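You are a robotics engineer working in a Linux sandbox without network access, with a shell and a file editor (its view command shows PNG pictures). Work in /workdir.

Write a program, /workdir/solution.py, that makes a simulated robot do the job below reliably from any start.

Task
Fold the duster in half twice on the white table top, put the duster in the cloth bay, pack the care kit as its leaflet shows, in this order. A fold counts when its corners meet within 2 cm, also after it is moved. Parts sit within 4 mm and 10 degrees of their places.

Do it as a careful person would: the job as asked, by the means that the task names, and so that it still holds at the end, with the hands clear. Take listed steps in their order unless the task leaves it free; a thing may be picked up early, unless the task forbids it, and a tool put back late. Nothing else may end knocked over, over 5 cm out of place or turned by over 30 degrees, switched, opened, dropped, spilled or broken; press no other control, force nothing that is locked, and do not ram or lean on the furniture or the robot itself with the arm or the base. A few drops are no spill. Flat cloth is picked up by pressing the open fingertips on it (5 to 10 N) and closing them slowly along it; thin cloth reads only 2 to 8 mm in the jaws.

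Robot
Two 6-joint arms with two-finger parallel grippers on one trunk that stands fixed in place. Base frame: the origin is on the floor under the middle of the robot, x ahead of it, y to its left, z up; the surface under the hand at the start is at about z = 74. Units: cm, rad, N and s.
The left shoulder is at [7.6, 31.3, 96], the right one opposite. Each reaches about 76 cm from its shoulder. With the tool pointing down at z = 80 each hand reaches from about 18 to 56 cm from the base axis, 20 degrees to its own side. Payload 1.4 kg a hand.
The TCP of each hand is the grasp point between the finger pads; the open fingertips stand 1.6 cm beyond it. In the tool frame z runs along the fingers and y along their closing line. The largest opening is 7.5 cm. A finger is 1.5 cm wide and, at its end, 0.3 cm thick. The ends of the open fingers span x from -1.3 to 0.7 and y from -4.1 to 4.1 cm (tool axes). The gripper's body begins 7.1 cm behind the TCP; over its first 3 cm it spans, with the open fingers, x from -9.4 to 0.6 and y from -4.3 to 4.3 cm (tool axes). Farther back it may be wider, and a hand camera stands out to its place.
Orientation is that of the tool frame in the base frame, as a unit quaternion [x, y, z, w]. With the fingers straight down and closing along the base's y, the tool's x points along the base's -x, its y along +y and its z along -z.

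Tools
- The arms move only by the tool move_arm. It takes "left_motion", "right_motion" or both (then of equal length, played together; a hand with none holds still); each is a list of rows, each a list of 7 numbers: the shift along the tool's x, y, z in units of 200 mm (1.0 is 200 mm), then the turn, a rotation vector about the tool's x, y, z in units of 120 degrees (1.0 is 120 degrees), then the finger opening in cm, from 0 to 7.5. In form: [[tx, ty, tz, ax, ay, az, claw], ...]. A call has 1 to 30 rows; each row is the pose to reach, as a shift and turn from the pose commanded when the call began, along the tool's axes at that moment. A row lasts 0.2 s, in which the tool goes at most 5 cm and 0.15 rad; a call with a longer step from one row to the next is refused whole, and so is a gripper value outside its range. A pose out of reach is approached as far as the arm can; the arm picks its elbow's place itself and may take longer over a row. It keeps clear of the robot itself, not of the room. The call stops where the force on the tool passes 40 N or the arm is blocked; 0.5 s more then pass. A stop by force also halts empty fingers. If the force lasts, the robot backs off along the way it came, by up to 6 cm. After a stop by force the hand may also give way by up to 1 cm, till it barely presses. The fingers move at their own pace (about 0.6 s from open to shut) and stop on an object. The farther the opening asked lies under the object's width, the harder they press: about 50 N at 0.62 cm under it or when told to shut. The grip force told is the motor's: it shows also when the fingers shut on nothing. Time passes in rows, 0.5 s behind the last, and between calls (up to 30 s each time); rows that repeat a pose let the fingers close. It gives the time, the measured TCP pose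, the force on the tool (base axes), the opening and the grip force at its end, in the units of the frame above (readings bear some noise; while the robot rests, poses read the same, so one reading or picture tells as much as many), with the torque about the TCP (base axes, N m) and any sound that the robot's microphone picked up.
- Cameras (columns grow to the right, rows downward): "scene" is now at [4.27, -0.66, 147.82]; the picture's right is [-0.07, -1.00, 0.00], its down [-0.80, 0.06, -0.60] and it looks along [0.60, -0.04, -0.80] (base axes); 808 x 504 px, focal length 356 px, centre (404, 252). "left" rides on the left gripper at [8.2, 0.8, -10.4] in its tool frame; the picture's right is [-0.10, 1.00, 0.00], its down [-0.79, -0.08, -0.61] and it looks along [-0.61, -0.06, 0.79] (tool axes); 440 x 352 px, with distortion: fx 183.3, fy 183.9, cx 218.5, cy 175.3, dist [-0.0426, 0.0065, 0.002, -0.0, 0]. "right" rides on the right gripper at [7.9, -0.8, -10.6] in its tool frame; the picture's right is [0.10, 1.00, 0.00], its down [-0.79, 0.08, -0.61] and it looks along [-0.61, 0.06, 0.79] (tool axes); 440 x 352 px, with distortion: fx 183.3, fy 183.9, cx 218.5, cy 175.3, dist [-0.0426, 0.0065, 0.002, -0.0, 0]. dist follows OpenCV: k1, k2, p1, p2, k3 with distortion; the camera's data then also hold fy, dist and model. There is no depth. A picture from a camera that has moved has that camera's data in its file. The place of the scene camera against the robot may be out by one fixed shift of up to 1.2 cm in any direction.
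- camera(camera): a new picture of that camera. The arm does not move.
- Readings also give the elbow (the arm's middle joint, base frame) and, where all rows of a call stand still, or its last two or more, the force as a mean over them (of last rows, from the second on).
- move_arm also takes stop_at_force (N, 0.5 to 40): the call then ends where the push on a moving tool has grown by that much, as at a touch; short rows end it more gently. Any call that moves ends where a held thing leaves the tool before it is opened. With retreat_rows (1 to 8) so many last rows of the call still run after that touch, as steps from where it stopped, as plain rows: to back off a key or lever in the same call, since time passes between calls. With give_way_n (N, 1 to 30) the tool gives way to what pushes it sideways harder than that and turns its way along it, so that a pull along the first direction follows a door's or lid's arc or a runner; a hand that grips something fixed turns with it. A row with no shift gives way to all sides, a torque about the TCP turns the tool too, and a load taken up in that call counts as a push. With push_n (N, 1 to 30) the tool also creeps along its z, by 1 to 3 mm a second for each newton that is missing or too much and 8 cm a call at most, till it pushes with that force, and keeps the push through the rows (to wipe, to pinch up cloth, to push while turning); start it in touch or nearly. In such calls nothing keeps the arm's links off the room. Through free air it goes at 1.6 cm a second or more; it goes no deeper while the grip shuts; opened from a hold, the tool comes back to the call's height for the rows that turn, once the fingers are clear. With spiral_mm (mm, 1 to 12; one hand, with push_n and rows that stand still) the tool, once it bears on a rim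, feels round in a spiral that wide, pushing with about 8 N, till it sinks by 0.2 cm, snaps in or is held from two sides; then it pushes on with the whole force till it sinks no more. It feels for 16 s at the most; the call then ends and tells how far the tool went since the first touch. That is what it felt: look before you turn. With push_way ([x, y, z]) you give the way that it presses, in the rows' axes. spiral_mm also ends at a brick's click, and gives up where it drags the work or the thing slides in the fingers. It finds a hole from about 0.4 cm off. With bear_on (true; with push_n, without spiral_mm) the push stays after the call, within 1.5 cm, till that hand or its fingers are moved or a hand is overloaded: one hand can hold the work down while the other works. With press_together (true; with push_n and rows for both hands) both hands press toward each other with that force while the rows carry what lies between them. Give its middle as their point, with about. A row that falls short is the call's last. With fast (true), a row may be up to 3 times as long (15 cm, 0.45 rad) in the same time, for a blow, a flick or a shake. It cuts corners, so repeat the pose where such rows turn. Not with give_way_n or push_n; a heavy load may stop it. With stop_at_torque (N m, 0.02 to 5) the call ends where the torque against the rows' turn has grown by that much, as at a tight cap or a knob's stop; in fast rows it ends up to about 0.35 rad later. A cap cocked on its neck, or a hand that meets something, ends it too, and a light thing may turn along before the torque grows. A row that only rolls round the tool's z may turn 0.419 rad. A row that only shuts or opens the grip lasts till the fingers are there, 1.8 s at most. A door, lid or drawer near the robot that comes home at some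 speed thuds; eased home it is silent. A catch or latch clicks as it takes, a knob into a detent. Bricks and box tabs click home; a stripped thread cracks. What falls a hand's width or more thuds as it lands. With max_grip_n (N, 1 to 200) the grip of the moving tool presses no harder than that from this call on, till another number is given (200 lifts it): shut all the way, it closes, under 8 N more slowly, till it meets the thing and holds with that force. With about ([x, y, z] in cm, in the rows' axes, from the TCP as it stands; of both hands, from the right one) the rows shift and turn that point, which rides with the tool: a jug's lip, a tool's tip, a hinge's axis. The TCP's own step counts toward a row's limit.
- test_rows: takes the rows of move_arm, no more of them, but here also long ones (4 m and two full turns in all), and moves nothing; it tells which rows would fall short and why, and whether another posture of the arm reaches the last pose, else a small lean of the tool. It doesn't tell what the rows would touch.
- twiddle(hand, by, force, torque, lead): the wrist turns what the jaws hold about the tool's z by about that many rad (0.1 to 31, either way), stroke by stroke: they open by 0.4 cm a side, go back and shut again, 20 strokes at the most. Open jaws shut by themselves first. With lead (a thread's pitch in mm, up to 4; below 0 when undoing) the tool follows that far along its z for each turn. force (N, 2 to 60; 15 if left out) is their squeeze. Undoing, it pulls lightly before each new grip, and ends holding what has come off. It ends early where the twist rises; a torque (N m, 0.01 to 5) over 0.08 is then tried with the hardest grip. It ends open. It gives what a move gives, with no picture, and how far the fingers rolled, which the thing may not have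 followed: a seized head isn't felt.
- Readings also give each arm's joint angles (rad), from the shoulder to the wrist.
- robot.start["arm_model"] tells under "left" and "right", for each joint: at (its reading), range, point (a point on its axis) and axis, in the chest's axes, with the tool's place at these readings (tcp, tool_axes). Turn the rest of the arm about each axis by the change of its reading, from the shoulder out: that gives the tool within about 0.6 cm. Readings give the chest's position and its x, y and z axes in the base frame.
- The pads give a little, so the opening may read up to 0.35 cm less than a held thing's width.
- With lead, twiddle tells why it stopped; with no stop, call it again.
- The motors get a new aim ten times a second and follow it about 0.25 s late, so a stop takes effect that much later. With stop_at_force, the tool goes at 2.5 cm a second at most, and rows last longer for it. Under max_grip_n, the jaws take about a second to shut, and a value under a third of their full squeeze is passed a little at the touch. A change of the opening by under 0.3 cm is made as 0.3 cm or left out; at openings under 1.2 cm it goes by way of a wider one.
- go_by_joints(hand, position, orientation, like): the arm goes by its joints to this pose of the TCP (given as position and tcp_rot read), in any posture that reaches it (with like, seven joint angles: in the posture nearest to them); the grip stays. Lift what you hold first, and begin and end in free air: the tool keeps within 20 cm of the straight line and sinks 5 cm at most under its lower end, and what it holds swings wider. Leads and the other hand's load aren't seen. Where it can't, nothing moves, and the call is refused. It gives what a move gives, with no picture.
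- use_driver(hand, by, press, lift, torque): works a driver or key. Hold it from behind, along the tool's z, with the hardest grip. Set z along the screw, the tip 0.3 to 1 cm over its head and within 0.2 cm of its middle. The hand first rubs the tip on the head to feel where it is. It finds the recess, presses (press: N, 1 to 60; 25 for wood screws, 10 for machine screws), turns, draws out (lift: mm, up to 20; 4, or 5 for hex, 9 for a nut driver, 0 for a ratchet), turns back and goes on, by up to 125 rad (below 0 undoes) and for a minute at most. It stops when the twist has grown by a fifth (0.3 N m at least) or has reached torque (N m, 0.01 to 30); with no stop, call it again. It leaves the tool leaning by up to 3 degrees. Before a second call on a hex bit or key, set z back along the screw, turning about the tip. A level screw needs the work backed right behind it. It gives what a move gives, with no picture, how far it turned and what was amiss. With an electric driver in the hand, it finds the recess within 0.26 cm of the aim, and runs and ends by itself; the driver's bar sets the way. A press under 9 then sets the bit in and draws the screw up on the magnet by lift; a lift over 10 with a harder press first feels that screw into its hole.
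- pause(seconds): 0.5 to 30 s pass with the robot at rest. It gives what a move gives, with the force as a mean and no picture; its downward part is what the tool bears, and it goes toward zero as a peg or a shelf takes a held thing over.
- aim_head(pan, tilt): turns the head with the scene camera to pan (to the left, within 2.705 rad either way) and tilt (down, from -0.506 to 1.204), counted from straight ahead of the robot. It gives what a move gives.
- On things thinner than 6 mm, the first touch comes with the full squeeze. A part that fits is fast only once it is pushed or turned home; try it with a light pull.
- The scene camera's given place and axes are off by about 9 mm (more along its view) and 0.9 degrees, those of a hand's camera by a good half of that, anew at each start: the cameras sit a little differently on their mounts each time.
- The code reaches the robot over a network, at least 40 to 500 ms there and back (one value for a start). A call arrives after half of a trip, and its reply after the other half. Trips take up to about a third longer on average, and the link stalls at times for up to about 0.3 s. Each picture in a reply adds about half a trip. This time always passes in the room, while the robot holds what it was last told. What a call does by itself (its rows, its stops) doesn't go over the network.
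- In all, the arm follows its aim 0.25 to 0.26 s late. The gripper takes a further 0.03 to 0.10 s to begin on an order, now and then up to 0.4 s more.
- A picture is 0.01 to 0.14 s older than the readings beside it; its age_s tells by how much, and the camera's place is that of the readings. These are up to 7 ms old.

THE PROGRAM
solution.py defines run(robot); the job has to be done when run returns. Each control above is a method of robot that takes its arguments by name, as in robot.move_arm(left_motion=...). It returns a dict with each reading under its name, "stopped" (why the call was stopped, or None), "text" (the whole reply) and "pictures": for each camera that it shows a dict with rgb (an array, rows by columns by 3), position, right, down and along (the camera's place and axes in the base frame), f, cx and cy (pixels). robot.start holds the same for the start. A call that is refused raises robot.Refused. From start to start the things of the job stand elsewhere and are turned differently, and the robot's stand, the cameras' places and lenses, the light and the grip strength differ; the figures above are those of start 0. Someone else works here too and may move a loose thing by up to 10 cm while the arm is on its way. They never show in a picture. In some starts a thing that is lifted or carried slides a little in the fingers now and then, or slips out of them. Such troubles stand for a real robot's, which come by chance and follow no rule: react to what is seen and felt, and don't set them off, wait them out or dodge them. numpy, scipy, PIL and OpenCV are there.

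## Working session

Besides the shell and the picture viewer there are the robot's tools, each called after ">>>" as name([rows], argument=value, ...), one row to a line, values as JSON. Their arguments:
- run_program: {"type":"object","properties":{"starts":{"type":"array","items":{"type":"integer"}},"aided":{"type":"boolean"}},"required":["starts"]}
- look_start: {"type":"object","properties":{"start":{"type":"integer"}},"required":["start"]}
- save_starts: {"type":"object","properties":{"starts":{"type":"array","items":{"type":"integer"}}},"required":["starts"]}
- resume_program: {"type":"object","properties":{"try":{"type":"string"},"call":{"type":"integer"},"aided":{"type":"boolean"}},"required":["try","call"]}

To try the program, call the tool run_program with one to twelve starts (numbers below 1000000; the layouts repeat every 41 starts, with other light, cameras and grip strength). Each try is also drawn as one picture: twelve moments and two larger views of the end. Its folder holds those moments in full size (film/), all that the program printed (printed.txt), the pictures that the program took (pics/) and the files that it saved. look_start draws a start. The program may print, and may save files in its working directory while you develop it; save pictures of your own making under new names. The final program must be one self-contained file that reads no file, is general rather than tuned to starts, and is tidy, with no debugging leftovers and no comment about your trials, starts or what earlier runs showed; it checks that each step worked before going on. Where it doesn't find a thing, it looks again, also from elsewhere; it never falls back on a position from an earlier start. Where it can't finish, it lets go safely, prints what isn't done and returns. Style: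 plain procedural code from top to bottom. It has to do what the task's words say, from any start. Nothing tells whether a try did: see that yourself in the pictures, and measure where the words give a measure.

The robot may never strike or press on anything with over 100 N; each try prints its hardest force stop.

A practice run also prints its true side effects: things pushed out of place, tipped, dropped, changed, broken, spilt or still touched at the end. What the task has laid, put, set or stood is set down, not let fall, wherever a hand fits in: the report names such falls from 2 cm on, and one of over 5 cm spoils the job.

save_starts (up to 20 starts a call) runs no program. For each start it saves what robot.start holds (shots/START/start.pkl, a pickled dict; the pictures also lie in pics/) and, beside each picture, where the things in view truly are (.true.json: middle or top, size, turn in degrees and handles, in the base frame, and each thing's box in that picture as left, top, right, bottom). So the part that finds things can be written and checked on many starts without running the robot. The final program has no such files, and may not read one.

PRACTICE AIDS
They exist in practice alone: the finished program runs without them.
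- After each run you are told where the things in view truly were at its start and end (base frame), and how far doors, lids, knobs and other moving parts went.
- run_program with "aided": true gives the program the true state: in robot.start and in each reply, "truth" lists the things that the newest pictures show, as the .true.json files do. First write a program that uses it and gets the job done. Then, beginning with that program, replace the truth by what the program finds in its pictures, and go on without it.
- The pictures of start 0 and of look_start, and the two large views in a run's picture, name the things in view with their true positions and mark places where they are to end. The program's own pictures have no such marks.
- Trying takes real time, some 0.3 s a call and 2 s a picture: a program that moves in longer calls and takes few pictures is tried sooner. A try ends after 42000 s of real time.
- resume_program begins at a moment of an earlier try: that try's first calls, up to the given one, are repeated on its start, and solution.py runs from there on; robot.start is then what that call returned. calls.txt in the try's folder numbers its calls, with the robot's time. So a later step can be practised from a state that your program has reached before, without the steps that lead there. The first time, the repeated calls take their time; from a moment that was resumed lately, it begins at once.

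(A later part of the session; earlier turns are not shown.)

```bash
cd /workdir; ls dev | head -100; wc -l dev/a_core.py dev/b_cal.py dev/c_see.py dev/d_parts.py dev/e_cloth.py; cat dev/mk.sh
```

```text
a_core.py
b_cal.py
c_see.py
cl0.py
cl1.py
cl2.py
core0.py
core1.py
crop.py
d_parts.py
dbg0.py
dbg1.py
dbg2.py
dbg3.py
dz.py
e1.py
e10.py
e11.py
e2.py
e3.py
e4.py
e5.py
e6.py
e7.py
e8.py
e9.py
e_cloth.py
e_cloth_old.py
e_cloth_v2.py
e_cloth_v3.py
e_cloth_v4.py
f1.py
f2.py
g0.py
g1.py
g2.py
g3.py
g4.py
g5.py
h0.py
h1.py
h2.py
h3.py
h4.py
i0.py
j0.py
j1.py
j2.py
j3.py
j4.py
j5.py
j6.py
j7.py
j8.py
k1.py
k10.py
k11.py
k12.py
k2.py
k3.py
k4.py
k5.py
k6.py
k7.py
k8.py
k9.py
l0.py
l1.py
last.sh
lg.sh
m16.py
mk.sh
mm.py
multi.py
p1.py
p10.py
p11.py
p2.py
p3.py
p4.py
p5.py
p6.py
p7.py
p8.py
p9.py
sel.py
show.py
sum.sh
t2.py
t3.py
t4.py
t5.py
t6.py
t7.py
t8.py
t9.py
t_ik.py
tops.py
vis0.py
   394 dev/a_core.py
   155 dev/b_cal.py
   304 dev/c_see.py
   665 dev/d_parts.py
   726 dev/e_cloth.py
  2244 total
#!/bin/bash
cd /workdir/dev; cat a_core.py b_cal.py c_see.py d_parts.py e_cloth.py dbg2.py dbg3.py "$@" > ../solution.py; python3 -m pyflakes ../solution.py 2>/dev/null | grep -v redefinition | head; python3 -c "import ast;ast.parse(open('../solution.py').read())"
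```

```bash
cd /workdir; cat dev/a_core.py
```

```text
"""Folds the duster twice, puts it in the cloth bay and packs the care kit."""
import math
import re

import cv2
import numpy as np
from scipy.optimize import linear_sum_assignment
from scipy.spatial import cKDTree
from scipy.spatial.transform import Rotation

# Lengths are in cm and angles in rad. Poses are (position, axes) in the base frame, corrected by the calibration.
TABLE_Z = 74.0
OPEN = 7.5
UP = np.array([0.0, 0.0, 1.0])
SIDE = {"left": 1.0, "right": -1.0}
TIP = np.array([0.0, 0.0, 1.6])
FINGERS_DOWN = np.diag([-1.0, 1.0, -1.0])

# The arms' build: a yaw joint on a column, three pitch joints, a side joint and a roll joint.
# The columns stand on a plate, given by its front left top corner.
BASE = {"left": np.array([6.0, 30.0, 96.0]), "right": np.array([6.0, -30.0, 96.0])}
PLATE = np.array([16.3, 46.0, 86.0])
WRIST_IN_TOOL = np.array([-4.4, 0.0, -16.64])
UPPER, FORE, WRIST_LINK, SHOULDER_OUT, FORE_BEND = 26.4, 25.22, 7.39, 2.0, 0.2404
LOW = np.array([-2.58, -1.53, 0.55, -1.535, -1.535, -2.059])
HIGH = np.array([2.58, 2.05, 3.054, 1.535, 1.535, 2.059])

S = {}


class Failed(Exception):
    """A step could not be done."""


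# ---------------------------------------------------------------- geometry

def rot(v):
    return cv2.Rodrigues(np.array(v, float))[0]


def rotvec(m):
    return Rotation.from_matrix(m).as_rotvec()


def norm(v):
    return float(np.linalg.norm(v))


def unit(v):
    v = np.asarray(v, float)
    return v / (np.linalg.norm(v, axis=-1, keepdims=True) + 1e-12)


def wrap(angle, period=2 * math.pi):
    return (angle + period / 2) % period - period / 2


def at(xy, z):
    return np.array([xy[0], xy[1], z], float)


def heading(angle):
    return np.array([math.cos(angle), math.sin(angle)])


def angle_of(v):
    return math.atan2(v[1], v[0])


def left_of(v):
    return np.array([-v[1], v[0]])


def chain(a, b):
    return a[0] + a[1] @ b[0], a[1] @ b[1]


def inverse(a):
    return -a[1].T @ a[0], a[1].T


def raised(pose, height):
    return pose[0] + UP * height, pose[1]


def turned(pose, angle):
    return pose[0], pose[1] @ rot([0, 0, angle])


def nudged(pose, change):
    return pose[0] + change[:3], rot(change[3:6]) @ pose[1]


def robust_fit(errors, x, spread, scales):
    """Finds the x near zero (within about spread) that makes most of the errors small; scales narrow down."""
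    x, spread = np.array(x, float), np.asarray(spread, float)
    for scale in scales:
        error = errors(x)
        slope = np.stack([(errors(x + 1e-5 * step) - error) / 1e-5 for step in np.eye(len(x))], 1)
        change = np.zeros(len(x))
        for _ in range(6):
            weighted = slope.T / (scale ** 2 + (error + slope @ change) ** 2)
            change = -np.linalg.solve(weighted @ slope + np.diag(spread ** -2), weighted @ error + x / spread ** 2)
        x += change
    return x


# ---------------------------------------------------------------- the arms' kinematics

def tool(yaw=0.0, pitch=0.0, roll=0.0):
    """Fingers down, then leaning towards the heading yaw by pitch; they close across that heading."""
    return rot([0, 0, yaw]) @ rot([0, -pitch, 0]) @ rot([roll, 0, 0]) @ FINGERS_DOWN


def bearing(hand, p):
    return angle_of(np.asarray(p, float)[:2] - BASE[hand][:2])


def wrist_axes(angles):
    return rot([0, angles[0] - math.pi, 0]) @ rot([angles[1], 0, 0]) @ FINGERS_DOWN @ rot([0, 0, angles[2]])


def wrist_angles(hand, p, R):
    local = rot([0, 0, -bearing(hand, p + R @ WRIST_IN_TOOL)]) @ R
    z = local[:, 2]
    link = unit([z[0], 0, z[2]])
    x = np.array([link[2], 0, -link[0]])
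    return np.array([math.atan2(link[0], link[2]) % (2 * math.pi), math.asin(np.clip(z[1], -1, 1)),
                     math.atan2(np.cross(x, local[:, 0]) @ z, x @ local[:, 0])])


def wrist_pose(hand, p, angles):
    local = wrist_axes(angles)
    across = -(local @ WRIST_IN_TOOL)[1] / max(norm((p - BASE[hand])[:2]), 1e-6)
    return rot([0, 0, bearing(hand, p) - math.asin(np.clip(across, -1, 1))]) @ local


def joints_for(hand, p, R):
    w = p + R @ WRIST_IN_TOOL - BASE[hand]
    aim, side, roll = wrist_angles(hand, p, R)
    out = norm(w[:2]) - WRIST_LINK * math.sin(aim) - SHOULDER_OUT
    high = w[2] - WRIST_LINK * math.cos(aim)
    bend = math.acos(np.clip((out ** 2 + high ** 2 - UPPER ** 2 - FORE ** 2) / (2 * UPPER * FORE), -1, 1))
    shoulder = math.atan2(out, high) - math.atan2(FORE * math.sin(bend), UPPER + FORE * math.cos(bend))
    elbow = bend + FORE_BEND
    return np.array([angle_of(w), shoulder, elbow, wrap(aim - shoulder - elbow), side, roll])


def pose_for(hand, q):
    links = ((UPPER, q[1]), (FORE, q[1] + q[2] - FORE_BEND), (WRIST_LINK, q[1] + q[2] + q[3]))
    wrist = [SHOULDER_OUT + sum(size * math.sin(a) for size, a in links), 0,
             sum(size * math.cos(a) for size, a in links)]
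    turn = rot([0, 0, q[0]])
    R = turn @ wrist_axes([q[1] + q[2] + q[3], q[4], q[5]])
    return BASE[hand] + turn @ wrist - R @ WRIST_IN_TOOL, R


def true_pose(hand, read):
    """Where the tool really is when the motors read this pose."""
    fix = S["fix"][hand]
    return chain(chain(fix["base"], pose_for(hand, joints_for(hand, *read) + fix["joints"])), fix["tool"])


def motor_joints(hand, p, R):
    fix = S["fix"][hand]
    return joints_for(hand, *chain(chain(inverse(fix["base"]), (p, R)), inverse(fix["tool"]))) - fix["joints"]


def margin(hand, p, R, joints=slice(6)):
    """How far the nearest joint is from its limit at this pose; below zero it is out of reach."""
    q = motor_joints(hand, p, R)
    return float(np.minimum(q - LOW, HIGH - q)[joints].min())


# ---------------------------------------------------------------- moving

def note(reply):
    S["last"] = reply
    for hand in SIDE:
        S["read"][hand] = (np.array(reply[hand + "_position"], float),
                           Rotation.from_quat(reply[hand + "_tcp_rot"]).as_matrix())
        S["pose"][hand] = true_pose(hand, S["read"][hand])
    return reply


def resync(*hands):
    """Takes the pose that a hand has reached as the one commanded."""
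    for hand in hands:
        S["sent"][hand], S["aim"][hand] = S["read"][hand], S["pose"][hand]


def gap(hand):
    return S["last"][hand + "_finger_gap"]


def row_of(step, opening):
    return [float(v) for v in (*step[0] / 20, *rotvec(step[1]) / math.radians(120), opening)]


def play(frames, **options):
    """Runs rows given as {hand: (position, axes, opening)}; tells whether all of them ran in full."""
    for first in range(0, len(frames), 30):
        chunk = frames[first:first + 30]
        motions, sent = {}, {}
        for hand in chunk[0]:
            motions[hand + "_motion"] = []
            for p, R, opening in (frame[hand] for frame in chunk):
                sent[hand] = pose_for(hand, motor_joints(hand, p, R))
                motions[hand + "_motion"].append(row_of(chain(inverse(S["sent"][hand]), sent[hand]), opening))
        reply = note(S["robot"].move_arm(**motions, **options))
        whole = not reply["stopped"] and "hand out of reach" not in reply["text"]
        for hand, (p, R, opening) in chunk[-1].items():
            S["grip"][hand], S["sent"][hand], S["aim"][hand] = opening, sent[hand], (p, R)
            if not whole or "push_n" in options or norm(p - S["pose"][hand][0]) > 6:
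                resync(hand)
        if not whole:
            print("   PLAY", reply["stopped"], [l for l in reply["text"].split("\n") if "out of reach" in l])  # DEV
            return False
    return True


def rows_through(frames, step=4.6):
    """Fills in rows between frames so that no hand passes the limits of a row."""
    last = {hand: S["aim"][hand] for hand in frames[0]}
    rows = []
    for frame in frames:
        turns = {hand: rotvec(last[hand][1].T @ frame[hand][1]) for hand in frame}
        count = max(1, *(math.ceil(max(norm(frame[hand][0] - last[hand][0]) / step, norm(turns[hand]) / 0.135))
                         for hand in frame))
        for share in np.arange(1, count + 1) / count:
            rows.append({hand: (last[hand][0] + (p - last[hand][0]) * share,
                                last[hand][1] @ rot(turns[hand] * share), opening)
                         for hand, (p, _, opening) in frame.items()})
        last = {hand: frame[hand][:2] for hand in frame}
    return rows


def reachable_pose(hand, p, angles):
    """The pose with these wrist angles, the fingers leaning outwards as much as the reach needs."""
    for lean in np.arange(0, 1.5, 0.015):
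        R = wrist_pose(hand, p, angles - [lean, 0, 0])
        if margin(hand, p, R, slice(1, 4)) > 0.04:
            return R
    return wrist_pose(hand, p, angles)


def frames_along(ways, step=4.0):
    """Frames that take each hand through its list of (position, axes); the hands pass their way points together."""
    last = {hand: (S["aim"][hand][0], wrist_angles(hand, *S["aim"][hand])) for hand in ways}
    frames = []
    for goals in zip(*ways.values()):
        goals = {hand: (p, wrist_angles(hand, p, R)) for hand, (p, R) in zip(ways, goals)}
        count = max(1, *(math.ceil(max(norm(p - last[hand][0]) / step, np.abs(a - last[hand][1]).max() / 0.115))
                         for hand, (p, a) in goals.items()))
        for share in np.arange(1, count + 1) / count:
            frame = {}
            for hand, (p, angles) in goals.items():
                p0, angles0 = last[hand]
                between = p0 + (p - p0) * share
                frame[hand] = (between, reachable_pose(hand, between, angles0 + (angles - angles0) * share),
                               S["grip"][hand])
            frames.append(frame)
        last = goals
    return frames


def travel(ways, step=4.0, **options):
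    return play(rows_through(frames_along(ways, step)), **options)


def accepted(ways):
    """Asks the robot whether the hands could take the last two poses of their ways without meeting the robot itself."""
    motions = {hand + "_motion": [row_of(chain(inverse(S["sent"][hand]), pose_for(hand, motor_joints(hand, *pose))),
                                         S["grip"][hand]) for pose in way] for hand, way in ways.items()}
    short = " ".join(re.findall(r"fall short: row ([\d, ]+)", S["robot"].test_rows(**motions)["text"]))
    return all(int(row) < len(way) - 1 for row in re.findall(r"\d+", short) for way in ways.values())


def has_room(hand, pose, spare=0.7):
    """Whether the hand keeps clear of the robot's own body at this pose, with some room to spare."""
    p, R = pose
    return p[0] > 30 or accepted({hand: [(p + [10, 0, 8], R), (p + [0, 0, 3], R), (p - [spare, 0, 0], R)]})


def with_room(hand, pose):
    """The same pose, moved as far ahead as it takes to clear the robot's own body."""
    return next(moved for moved in ((pose[0] + [ahead, 0, 0], pose[1]) for ahead in range(0, 32, 2))
                if has_room(hand, moved))


def straight(hand, p, R=None, step=3.0, rest=0, **options):
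    """Moves in a straight line without changing the lean for the sake of reach."""
    frame = {hand: (np.asarray(p, float), S["aim"][hand][1] if R is None else R, S["grip"][hand])}
    return play(rows_through([frame], step) + [frame] * rest, **options)


def set_grip(hands, openings, **options):
    return play([{hand: (*S["aim"][hand], opening) for hand in hands} for opening in openings], **options)


def park(*hands):
    """Lifts the hands and takes them to the sides, out of the scene camera's way."""
    ways = {}
    for hand in hands:
        p, R = S["aim"][hand]
        rest = (np.array([22.0, 52.0 * SIDE[hand], 100.0]), tool(0.9 * SIDE[hand], 0.1))
        if norm(p - rest[0]) > 3:
            up = with_room(hand, (at(p, max(p[2], 94.0)), R))
            ways[hand] = [up, (np.array([max(up[0][0], 30.0), up[0][1], up[0][2]]), R) if abs(p[1]) < 44 else up, rest]
    if ways and not travel(ways):
        for hand, way in ways.items():
            if not travel({hand: [(S["aim"][hand][0] + [6, 0, 3], S["aim"][hand][1]), way[-1]]}):
                regain_posture(hand, way[-1])


def regain_posture(hand, pose):
    """Takes an arm that is stuck, as with its elbow bent the wrong way, to this pose by its joints."""
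    q = motor_joints(hand, *pose)
    p, R = pose_for(hand, q)
    try:
        note(S["robot"].go_by_joints(hand=hand, position=p.tolist(), like=np.insert(q, 2, 0.0).tolist(),
                                     orientation=Rotation.from_matrix(R).as_quat().tolist()))
    except S["robot"].Refused as refusal:
        print("The arm cannot be moved by its joints:", refusal)
    resync(hand)


# ---------------------------------------------------------------- cameras

def camera_of(shot):
    axes = np.array([shot["right"], shot["down"], shot["along"]], float).T
    return {"pose": (np.array(shot["position"], float), Rotation.from_matrix(axes).as_matrix()),
            "f": np.array([shot["f"], shot.get("fy", shot["f"])], float),
            "c": np.array([shot["cx"], shot["cy"]], float),
            "dist": np.array(shot.get("dist", np.zeros(5)), float), "rgb": np.asarray(shot["rgb"], np.uint8)}


def raw_picture(name):
    reply = S["robot"].camera(camera=name)
    S["truth"] = {t["name"]: t for t in reply.get("truth", [])}  # DEV
    return dict(camera_of(reply["pictures"][name]), name=name, gap=gap(name) if name in SIDE else None)


def calibrated(cam):
    """The same picture with the camera's true pose; of a hand's camera also with the tool's pose at that moment."""
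    fix = S["fix"][cam["name"]]
    if cam["name"] == "scene":
        return dict(cam, pose=nudged(cam["pose"], fix))
    held_at = true_pose(cam["name"], chain(cam["pose"], inverse(fix["told mount"])))
    return dict(cam, pose=chain(held_at, fix["mount"]), tool=held_at)


def picture(name):
    return calibrated(raw_picture(name))


def distort(xy, k):
    x, y = xy[..., 0], xy[..., 1]
    r2 = np.minimum(x * x + y * y, 3.5)
    radial = 1 + r2 * (k[0] + r2 * (k[1] + r2 * k[4]))
    return np.stack([x * radial + 2 * k[2] * x * y + k[3] * (r2 + 2 * x * x),
                     y * radial + k[2] * (r2 + 2 * y * y) + 2 * k[3] * x * y], -1)


def project(cam, points):
    q = (np.asarray(points, float) - cam["pose"][0]) @ cam["pose"][1]
    return distort(q[..., :2] / np.maximum(q[..., 2:], 0.01), cam["dist"]) * cam["f"] + cam["c"]


def sights(cam, pixels):
    """The unit rays through these pixels in the camera's own axes."""
    seen = (np.asarray(pixels, float) - cam["c"]) / cam["f"]
    xy = seen.copy()
    for _ in range(8):
        xy += seen - distort(xy, cam["dist"])
    return unit(np.concatenate([xy, np.ones_like(xy[..., :1])], -1))


def on_plane(cam, pixels, z):
    p, R = cam["pose"]
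    rays = sights(cam, pixels) @ R.T
    return p + rays * ((z - p[2]) / np.minimum(rays[..., 2], -1e-3))[..., None]


def sample(image, pixels, outside=None):
    """The image's values at these pixels; beyond its border outside, or else the border's."""
    pixels = np.clip(pixels, -1e4, 1e4).astype(np.float32)
    flat = pixels.reshape(-1, 2)
    padded = np.zeros((-(-len(flat) // 256) * 256, 2), np.float32)
    padded[:len(flat)] = flat
    border = cv2.BORDER_REPLICATE if outside is None else cv2.BORDER_CONSTANT
    values = cv2.remap(image, padded.reshape(-1, 256, 2), None, cv2.INTER_LINEAR, borderMode=border,
                       borderValue=[outside or 0] * 4)
    return values.reshape(-1, *image.shape[2:])[:len(flat)].reshape(pixels.shape[:-1] + image.shape[2:])
```

```bash
cd /workdir; sed -n 1,400p dev/e_cloth.py
```

```text
# ---------------------------------------------------------------- seeing the duster

CLOTH = 28.5
CLOTH_Z = TABLE_Z + 0.15
SPACING = 0.25


def cloth_mask(view, pale=False):
    """Which pixels show the orange duster. Seen at a flat angle it is pale; against the caddy's card it must not be."""
    view = leaving_out(view, [placed(PARTS[name]["edges"][0], pose) for name, pose in S["parts"].items()])
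    caddy = np.vstack([placed(CADDY["edges"][0] * [1, 1, up], S["caddy"]) for up in (0, 1)])
    off_caddy = leaving_out(view, [caddy])["free"] > 0
    red, yellow, _ = np.moveaxis(cv2.GaussianBlur(view["tones"], (0, 0), 0.6), -1, 0)
    core = (red > 0.26) & (red < 0.72) & (yellow > np.where(off_caddy, 0.3 if pale else 0.52, 0.6))
    core = cv2.dilate(cv2.morphologyEx(np.uint8(core), cv2.MORPH_OPEN, np.ones((2, 2))), np.ones((5, 5)))
    return core * (red + yellow > np.where(off_caddy, 0.45 if pale else 0.55, 0.9)) * view["free"]


def cloth_outline(view, middle, reach, z=CLOTH_Z):
    """The duster's outline on the level z within reach of middle, anticlockwise in even steps; or None."""
    steps = np.arange(-reach, reach, 0.125)
    places = np.stack(np.broadcast_arrays(middle[0] + steps, middle[1] + steps[:, None], z), -1)
    on_table = (np.abs(places[..., :2] - S["table"]) < TABLE_HALF + 2).all(-1)
    covered = sample(np.float32(cloth_mask(view)), project(view, places), 0) * on_table
    contours = cv2.findContours(np.uint8(cv2.GaussianBlur(covered, (0, 0), 1.0) > 0.45), cv2.RETR_EXTERNAL,
                                cv2.CHAIN_APPROX_NONE)[0]
    largest = max(contours, key=cv2.contourArea, default=None)
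    if largest is None or cv2.contourArea(largest) < 12 * 64:
        return None
    points = places[largest[:, 0, 1], largest[:, 0, 0], :2]
    points = points if cv2.contourArea(largest, oriented=True) > 0 else points[::-1]
    points = sum(np.roll(points, shift, 0) for shift in (-1, 0, 1)) / 3
    way = np.append(0, np.cumsum(np.linalg.norm(np.diff(points, axis=0), axis=1)))
    return np.stack([np.interp(np.arange(0, way[-1], SPACING), way, column) for column in points.T], 1)


def area_of(outline):
    return cv2.contourArea(np.float32(outline))


def see_cloth(tag=""):
    """The duster's outline from the head; if it does not show there, from the hands that are free."""
    view = look("scene")
    outline = cloth_outline(view, S["zone"] + [14, 0], 45)
    top(tag, view, outline)  # DEV
    for hand in SIDE:
        if outline is None and not any(map(has_cloth, SIDE)):
            views = overviews(at(S["zone"] + [8, 20 * SIDE[hand]], TABLE_Z), hand)
            outlines = [cloth_outline(view, S["zone"] + [14, 0], 45) for view in views]
            outline = max((one for one in outlines if one is not None), key=area_of, default=None)
    if outline is None:
        raise Failed("the duster is not to be found")
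    return outline


def corner_at(outline, index):
    """The corner at this point of the outline: its tip, the way into the cloth, and a flaw below 1 if it is square."""
    lines, rough = [], 0.0
    for way in (1, -1):
        leg = outline[(index + way * np.arange(3, 19)) % len(outline)]
        _, sizes, axes = np.linalg.svd(leg - leg.mean(0), full_matrices=False)
        lines.append((leg.mean(0), axes[0] * np.sign(axes[0] @ (leg[-1] - leg[0]))))
        rough = max(rough, sizes[1] / 4)
    (a, along_a), (b, along_b) = lines
    angle = wrap(angle_of(along_b) - angle_of(along_a))
    tip, inward = outline[index], heading(angle_of(along_a) + angle % (2 * math.pi) / 2)
    if not 0.6 < angle < 2.5:
        return {"tip": tip, "inward": inward, "flaw": 9.0}
    crossing = a + along_a * np.linalg.solve(np.column_stack([along_a, -along_b]), b - a)[0]
    flaw = norm([(angle - math.pi / 2) / 0.5, rough / 0.25, max(0.0, norm(crossing - tip) - 0.2) / 0.9])
    return {"tip": (tip + crossing) / 2 if flaw < 1 else tip, "inward": inward, "flaw": flaw}


def corners_of(outline):
    """The corners at all points where the outline sticks out."""
    ahead, behind = np.roll(outline, -8, 0) - outline, outline - np.roll(outline, 8, 0)
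    bend = np.arctan2(behind[:, 0] * ahead[:, 1] - behind[:, 1] * ahead[:, 0], (ahead * behind).sum(1))
    sharpest = np.max([np.roll(bend, shift) for shift in range(-7, 8)], 0)
    return [dict(corner_at(outline, i), index=i) for i in np.nonzero((bend == sharpest) & (bend > 0.6))[0]]


def hems_of(outline):
    """The straight stretches that begin at a square corner: their points anticlockwise, and which ends are square."""
    square, hems = [corner for corner in corners_of(outline) if corner["flaw"] < 1.3], []
    for corner in square:
        for way in (1, -1):
            leg, count = outline[(corner["index"] + way * np.arange(122)) % len(outline)], 0
            for k in range(40, len(leg), 2):
                chord = unit(leg[k] - leg[3])
                if np.abs((leg[3:k] - leg[3]) @ left_of(chord)).max() > 0.6 + 0.06 * k * SPACING or \
                        unit(leg[k] - leg[k - 8]) @ chord < 0.75:
                    break
                count = k
            if count:
                far = next((one for one in square if one is not corner and norm(one["tip"] - leg[count]) < 2.5), None)
                hems.append({"points": leg[:count + 1][::way], "ends": (corner, far)[::way]})
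    return hems


def corner_in(view, corner, reach, z=CLOTH_Z):
    """Fits a right angle to the duster in a close picture, within reach of this corner. Gives it, or None."""
    steps = np.arange(-reach - 6, reach + 6, 0.1)
    pixels = project(view, np.stack(np.broadcast_arrays(corner["tip"][0] + steps, corner["tip"][1] + steps[:, None], z), -1))
    free = sample(view["free"], pixels, 0)
    inside = cv2.GaussianBlur((2 * sample(np.float32(cloth_mask(view, True)), pixels, 0) - 1) * free, (0, 0), 2.0)
    shifts, best = grid((-reach, -reach), (reach, reach), 0.1), (0.55, None)
    lengths, depths = grid((0.8, -0.75), (4.4, 0.75), 0.3).T
    for turn in np.arange(-0.36, 0.37, 0.06):
        a, b = (heading(angle_of(corner["inward"]) + turn + side * math.pi / 4) for side in (1, -1))
        probes = np.vstack([np.outer(lengths, a) + np.outer(depths, b), np.outer(lengths, b) + np.outer(depths, a)])
        scores = (sample(inside, (shifts[:, None] + probes - steps[0]) / 0.1) * np.tile(np.sign(depths), 2)).mean(1)
        scores -= 0.02 * np.linalg.norm(shifts, axis=1) + 0.05 * abs(turn)
        if scores.max() > best[0]:
            best = (scores.max(), dict(corner, tip=corner["tip"] + shifts[scores.argmax()], inward=unit(a + b)))
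    found = best[1] or corner  # DEV
    keep(view, view["name"] + "_corner", [at(found["tip"] + 3 * k * heading(angle_of(found["inward"]) + s * math.pi / 4), z) for k in (0, 1) for s in (1, -1)])  # DEV
    print("corner", view["name"], "%.2f" % best[0], corner["tip"], found["tip"] - corner["tip"], "%.2f" % wrap(angle_of(found["inward"]) - angle_of(corner["inward"])), near_corner(found["tip"]))  # DEV
    return best[1]


def rectangle_of(outline):
    """The rectangle round an outline: its middle, the side's direction nearest to the left, the sizes along and across."""
    middle, sizes, angle = cv2.minAreaRect(np.float32(outline))
    along = heading(wrap(math.radians(angle) - math.pi / 2, math.pi / 2) + math.pi / 2)
    swapped = int(abs(along @ heading(math.radians(angle))) < 0.5)
    return np.array(middle), along, sizes[swapped], sizes[1 - swapped]


# ---------------------------------------------------------------- holding the duster

# A scoop has one fingertip on the table this far outside an edge and the other on the cloth this far inside.
OUTSIDE, DEPTH = 1.2, 4.0
# The hands face each other over the edge that they hold, this far in from its corners.
FROM_CORNER, FACING_PITCH = 2.1, 0.2
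FROM_EDGE, GATHER = 1.8, 4.4
# Across the strip the hands lean apart farther. Laying an end down, the fingers trail, and stop short of its place.
CLOSE_PITCH, TRAIL, HELD, STROKE = 0.62, 0.65, 2.6, 0.75


class LostHold(Exception):
    """The duster is not in the fingers as it should be."""


def has_cloth(hand):
    return S["grip"][hand] == 0 and gap(hand) > 0.07


def tip_of(hand):
    return placed(TIP, S["pose"][hand])


def holding(hand, spot, height, R, towards=None):
    """The pose with the fingertips at this height over spot, leaning outwards as far as the reach needs."""
    tip = at(spot, TABLE_Z + height)
    axis = at(left_of(heading(bearing(hand, spot)) if towards is None else towards), 0)
    for lean in np.arange(0, 1.2, 0.025):
        leant = rot(-lean * axis) @ R
        if margin(hand, tip - leant @ TIP, leant, slice(1, 4)) > 0.1:
            break
    return tip - leant @ TIP, leant


def in_caddy_frame(spots):
    return (spots - S["caddy"][0][:2]) @ S["caddy"][1][:2, :2]


def level_at(spot):
    """How high over the table the duster rests at this spot."""
    x, y = in_caddy_frame(spot)
    if abs(x) > CADDY_HALF[0] or abs(y) > CADDY_HALF[1]:
        return 0.0
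    return FLOOR_Z if x > BAY_X - BAY_HALF else FOAM_Z


def cloth_obstacles():
    """What a hand has to keep off when it reaches for the duster, which may lie on the caddy or in its bay."""
    things = obstacles(("duster", "caddy", "bay"))
    pieces = [(-11, 0, 6.35, 11, FOAM_Z - 0.6)] + [(BAY_X + 10.8 * x, 10.8 * y, 0.5 + 10.5 * abs(y), 0.5 + 10.5 * abs(x), RIM_Z)
                                                   for x, y in ((1, 0), (-1, 0), (0, 1), (0, -1))]
    for k, (x, y, half_x, half_y, height) in enumerate(pieces):
        things[k] = (chain(S["caddy"], (np.array([x, y, 0]), np.eye(3))), np.array([half_x, half_y, height]), False)
    return things


def pinching(hand, spot, yaws, pitch):
    """The first pose with both fingertips on spot, closing across one of yaws and clear of everything; or None."""
    things = cloth_obstacles()
    for yaw in yaws:
        for lean in sorted(np.arange(-0.5, 0.75, 0.1), key=lambda lean: abs(lean - pitch - 0.01)):
            R = tool(yaw, lean)
            pose = (at(spot, TABLE_Z + level_at(spot) + 0.7 * abs(math.sin(lean))) - R @ TIP, R)
            if min(margin(hand, *raised(pose, up)) for up in (0, 5)) > 0.08 and \
                    clearance(placed(hand_points(5.5), raised(pose, 0.3)), things) > 0.6 and has_room(hand, pose):
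                return pose
    return None


def fit_together(poses):
    """Whether both hands can take these poses, and the ones a little higher, without meeting each other."""
    clouds = [placed(hand_points(5.5), poses[hand]) for hand in SIDE]
    nearer = 0.5 * unit(poses["right"][0] - poses["left"][0])
    ways = {hand: [(poses[hand][0] + nearer * side * inward + UP * up, poses[hand][1])
                   for inward, up in ((-20, 6), (1, 4), (1, 0.5))] for hand, side in SIDE.items()}
    return cKDTree(clouds[0]).query(clouds[1])[0].min() > 2.5 and accepted(ways)


def press(frames, force):
    """Runs the rows with the fingertips pressed on what lies under them."""
    down = np.mean([R.T @ -UP for _, R, _ in frames[0].values()], 0)
    return play(frames, push_n=force, push_way=[float(v) for v in unit(down)])


def bear_evenly(poses, opening, force):
    """Presses the open fingertips down at these poses and rolls the hands till both tips bear alike. A pressed arm
    gives outwards and along its fingers, so it is drawn back by as much."""
    shifts = {hand: 0.018 * (BASE[hand] - p)[:2] - 1.3 * R[:2, 2] for hand, (p, R) in poses.items()}
    turns = {hand: at(0.025 * left_of(heading(bearing(hand, p))), 0) for hand, (p, R) in poses.items()}
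    gains, levers = {hand: 0.02 for hand in poses}, {hand: 0.0 for hand in poses}
    for rows in (7, 3, 3, 3, 3, 3):
        press([{hand: (S["aim"][hand][0] + at(shifts[hand] * share, -0.04 * (k + 1)),
                       rot(turns[hand] * share) @ S["aim"][hand][1], opening) for hand in poses}
               for k, share in enumerate(np.linspace(0, 1, rows) if rows > 3 else np.ones(rows))], force)
        bearing_well = []
        for hand, pose in poses.items():
            axis = unit(np.cross(pose[1][:, 1], UP))
            twist, load = axis @ S["last"][hand + "_wrist_torque"], S["last"][hand + "_ft_force"][2]
            lever = np.clip(100 * twist / max(load, 3.0) / (opening / 2), -1, 1)
            gains[hand] *= 0.55 if lever * levers[hand] < -0.1 else 1.0
            shifts[hand], turns[hand] = 0.5 * (placed(TIP, pose) - tip_of(hand))[:2], gains[hand] * lever * axis
            levers[hand] = lever
            bearing_well.append(abs(lever) < 0.45 and load > 0.7 * force)
            print("   bear", hand, "%.2f" % lever, load, -2 * shifts[hand])  # DEV
        if all(bearing_well):
            return


def pinch(poses, opening, inward=None, force=6):
    """Pinches up the cloth under these poses and lifts it a little. Where a hand has an inward direction, its finger
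    on that side keeps its place."""
    play(rows_through([{hand: (*raised(pose, up), opening) for hand, pose in poses.items()} for up in (3.0, 1.2, 0.8)], 3.0))
    behind = {hand: np.clip(S["aim"][hand][0] - S["pose"][hand][0], -0.8, 0.8) for hand in poses}
    play([{hand: (p + behind[hand] * [1, 1, 0.5] + UP * 0.5, R, opening) for hand, (p, R) in poses.items()}] * 2)
    bear_evenly(poses, opening, force)
    down = {hand: tip_of(hand) - placed(TIP, pose) for hand, pose in poses.items()}  # DEV
    for _ in range(3):
        opening = min(opening, max(map(gap, poses)))
        openings = [opening] + list(np.arange(opening - 0.4, 0.5, -0.4)) + [0] * 2
        frames = [{} for _ in openings]
        for hand in poses:
            p, R = S["aim"][hand]
            along = (inward or {}).get(hand, np.zeros(2))
            for k, now in enumerate(openings):
                frames[k][hand] = (p + at(along * (opening - now) / 2, -0.04 * (k + 1)), R, float(now))
        if press(frames, force):
            break
    S["grip"].update({hand: 0 for hand in poses})
    got = {hand: tip_of(hand) - placed(TIP, pose) for hand, pose in poses.items()}  # DEV
    play(rows_through([{hand: (*raised(S["aim"][hand], 4.0), 0) for hand in poses}] * 2, 2.0))
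    resync(*poses)
    for hand in poses: print("   pinch", hand, placed(TIP, poses[hand])[:2], "down", down[hand], "got", got[hand], "gap", gap(hand), near_corner(tip_of(hand)[:2]))  # DEV


def hover(hand, pose, opening):
    """Takes the open hand to just over this pose."""
    S["grip"][hand] = opening
    if pose is None or not go_over(hand, raised(pose, 5.0)):
        raise LostHold


def carry_cloth(ways, step=3.0):
    """Takes the hands that hold the duster along their ways."""
    whole = travel(ways, step)
    if not whole and all(map(has_cloth, ways)):
        travel({hand: way[-1:] for hand, way in ways.items()}, step)
    if not all(map(has_cloth, ways)):
        raise LostHold


def abreast(stations, span):
    """The ways of both hands, facing each other, through stations (x from the zone's near end, height)."""
    pitch = max(FACING_PITCH, 1.05 - 0.045 * span)
    return {hand: [holding(hand, S["zone"] + [x, side * span / 2], height, tool(-side * math.pi / 2, pitch), heading(0))
                   for x, height in stations] for hand, side in SIDE.items()}


def let_go(*hands):
    """Opens the fingers close over the table and lifts them off the cloth."""
    play([{hand: (*raised(S["aim"][hand], 0.05 * k), opening) for hand in hands}
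          for k, opening in enumerate([0.6, 1.2, 1.8, 2.4, 3.0, 3.0], 1)])
    travel({hand: [raised(S["aim"][hand], 7.0)] for hand in hands}, step=2.5)


def withdraw():
    """Takes both hands up and apart, then out of the head's view."""
    travel({hand: [(S["aim"][hand][0] + [max(0.0, 28 - S["aim"][hand][0][0]), 8 * side, 7], S["aim"][hand][1])]
            for hand, side in SIDE.items() if abs(S["aim"][hand][0][1]) < 40} or {"left": [S["aim"]["left"]]})
    park("left", "right")


def lay_aside():
    """After a mishap: lays down in the zone what a hand still holds, and takes the hands away."""
    resync(*SIDE)
    holders = [hand for hand in SIDE if has_cloth(hand)]
    if len(holders) == 2:
        travel(abreast([(2, 20), (20, 2)], max(13.0, norm(tip_of("left") - tip_of("right")) - 1)))
    for hand in SIDE:
        if hand not in holders:
            S["grip"][hand] = 3.0
            if S["aim"][hand][0][2] < 97 or abs(S["aim"][hand][0][1]) < 40:
                straight(hand, S["aim"][hand][0] + [0, 6 * SIDE[hand], 6])
            park(hand)
    if len(holders) == 1 and tip_of(holders[0])[2] > TABLE_Z + 8:
        travel({holders[0]: trailing_way(holders[0])})
    if holders:
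        let_go(*holders)
    withdraw()


# ---------------------------------------------------------------- spreading the duster

def trailing_way(hand):
    """A way that lifts the duster off the table and draws it across the zone, so that its farthest corner trails."""
    side, here = SIDE[hand], tip_of(hand)[:2]
    first, last = S["zone"] + [7, -16 * side], S["zone"] + [14, 18 * side]
    way = [(here, 8 + 2 * level_at(here)), (0.6 * here + 0.4 * (S["zone"] + [12, 0]), 28), (first + [2, 6 * side], 39), (first, 39),
           (0.9 * first + 0.1 * last, 34), (0.1 * first + 0.9 * last, 4), (last, 2)]
    return [holding(hand, spot, height, tool(-0.7 * side, 0.3)) for spot, height in way]


def laying(length, end):
    """Stations (way gone, height) that lay out cloth hanging by this length, down to the height end."""
    return [(0, length + 2), (1.5, length - 1.5), (5, length - 2.5), (length + 4 - end, end + 0.5), (length + 6 - end, end)]


def hem_holds(outline):
    """Ways to take a straight stretch near both its ends, as (merit, {hand: (spot, yaws)})."""
    holds = []
    for hem in hems_of(outline):
        ends = []
        for way, corner in zip((1, -1), hem["ends"]):
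            leg, k = hem["points"][::way], round((FROM_CORNER if corner else 3.0) / SPACING)
            along = unit(leg[k + 14] - leg[k - 4])
            ends.append((leg[k] + left_of(along) * way * 2.8, angle_of(along) + np.array([0, 0.3, -0.3, 0.6, -0.6])))
        merit = 12 + sum(4 - 1.5 * corner["flaw"] for corner in hem["ends"] if corner)
        holds.append((merit + norm(ends[0][0] - ends[1][0]), dict(zip(SIDE, ends))))
    return holds


def end_holds(outline):
    """Ways to take two points that stick out, the farther apart, the squarer and the nearer the better."""
    corners, middle, holds = corners_of(outline), outline.mean(0), []
    for pair in ((a, b) for a in corners for b in corners if norm(a["tip"] - b["tip"]) > 17):
        ends = []
        for corner, other in (pair, pair[::-1]):
            along = unit(other["tip"] - corner["tip"])
            inward = unit(corner["inward"] + 0.3 * along)
            ends.append((corner["tip"] + 2.7 * inward, [angle_of(inward + weight * along) for weight in (0.5, 2, 9)]))
        merit = min(norm(pair[0]["tip"] - pair[1]["tip"]), 30) - sum(
            4 * min(corner["flaw"], 1.5) + 0.3 * (corner["tip"] - middle)[0] for corner in pair)
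        holds.append((merit, dict(zip(SIDE, ends))))
    return holds


def take_at(hand, pose):
    """Pinches up the duster at this pose, if the hand's camera still shows it there."""
    spot = placed(TIP, pose)
    for opening in (5.2, 6.0, 7.0):
        hover(hand, pose, opening) if opening < 6 else straight(hand, *raised(pose, 5.0))
        view = look(hand)
        pixels = project(view, np.column_stack([grid(spot[:2] - 3.5, spot[:2] + 3.5, 0.5), np.full(225, spot[2] + 0.5)]))
        if sample(np.float32(cloth_mask(view, True)), pixels, 0).sum() < 0.15 * sample(view["free"], pixels, 0).sum():
            break
        pinch({hand: pose}, opening)
        if has_cloth(hand):
            return
        S["grip"][hand] = opening
    raise LostHold


def lift_between(x, length, span):
    """Lifts the duster by both hands till it hangs free at this distance from the zone's near end."""
    here = (tip_of("left") + tip_of("right"))[0] / 2 - S["zone"][0]
    carry_cloth(abreast([(0.7 * here + 0.3 * x, 14), (0.1 * here + 0.9 * x, length + 3), (x, length + 3)], span))


def lay_out():
    """Lifts the duster by both hands, draws it taut between them and lays it down going away from the robot."""
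    span, length = max(norm(tip_of("left") - tip_of("right")) - 1, 13.0), CLOTH - 1
    lift_between(-2, length, span)
    while span - norm(tip_of("left") - tip_of("right")) < 1.2 and span < 40:
        span += 2.5
        carry_cloth(abreast([(-2, length + 3)], span))
    span = norm(tip_of("left") - tip_of("right"))
    print("taut at", round(span, 1), gap("left"), gap("right"), [near_corner(tip_of(h)[:2]) for h in SIDE], tr())  # DEV
    carry_cloth(abreast([(x - 2, height) for x, height in laying(length - 6 * (span > 31), 2.0)], span))
    spare = see_cloth("laid")[:, 0].min() - S["zone"][0] - 2
    if spare > 5 and tip_of("left")[0] > 50:
        length = max(length - 6 * (span > 31) - spare, 12.0)
```

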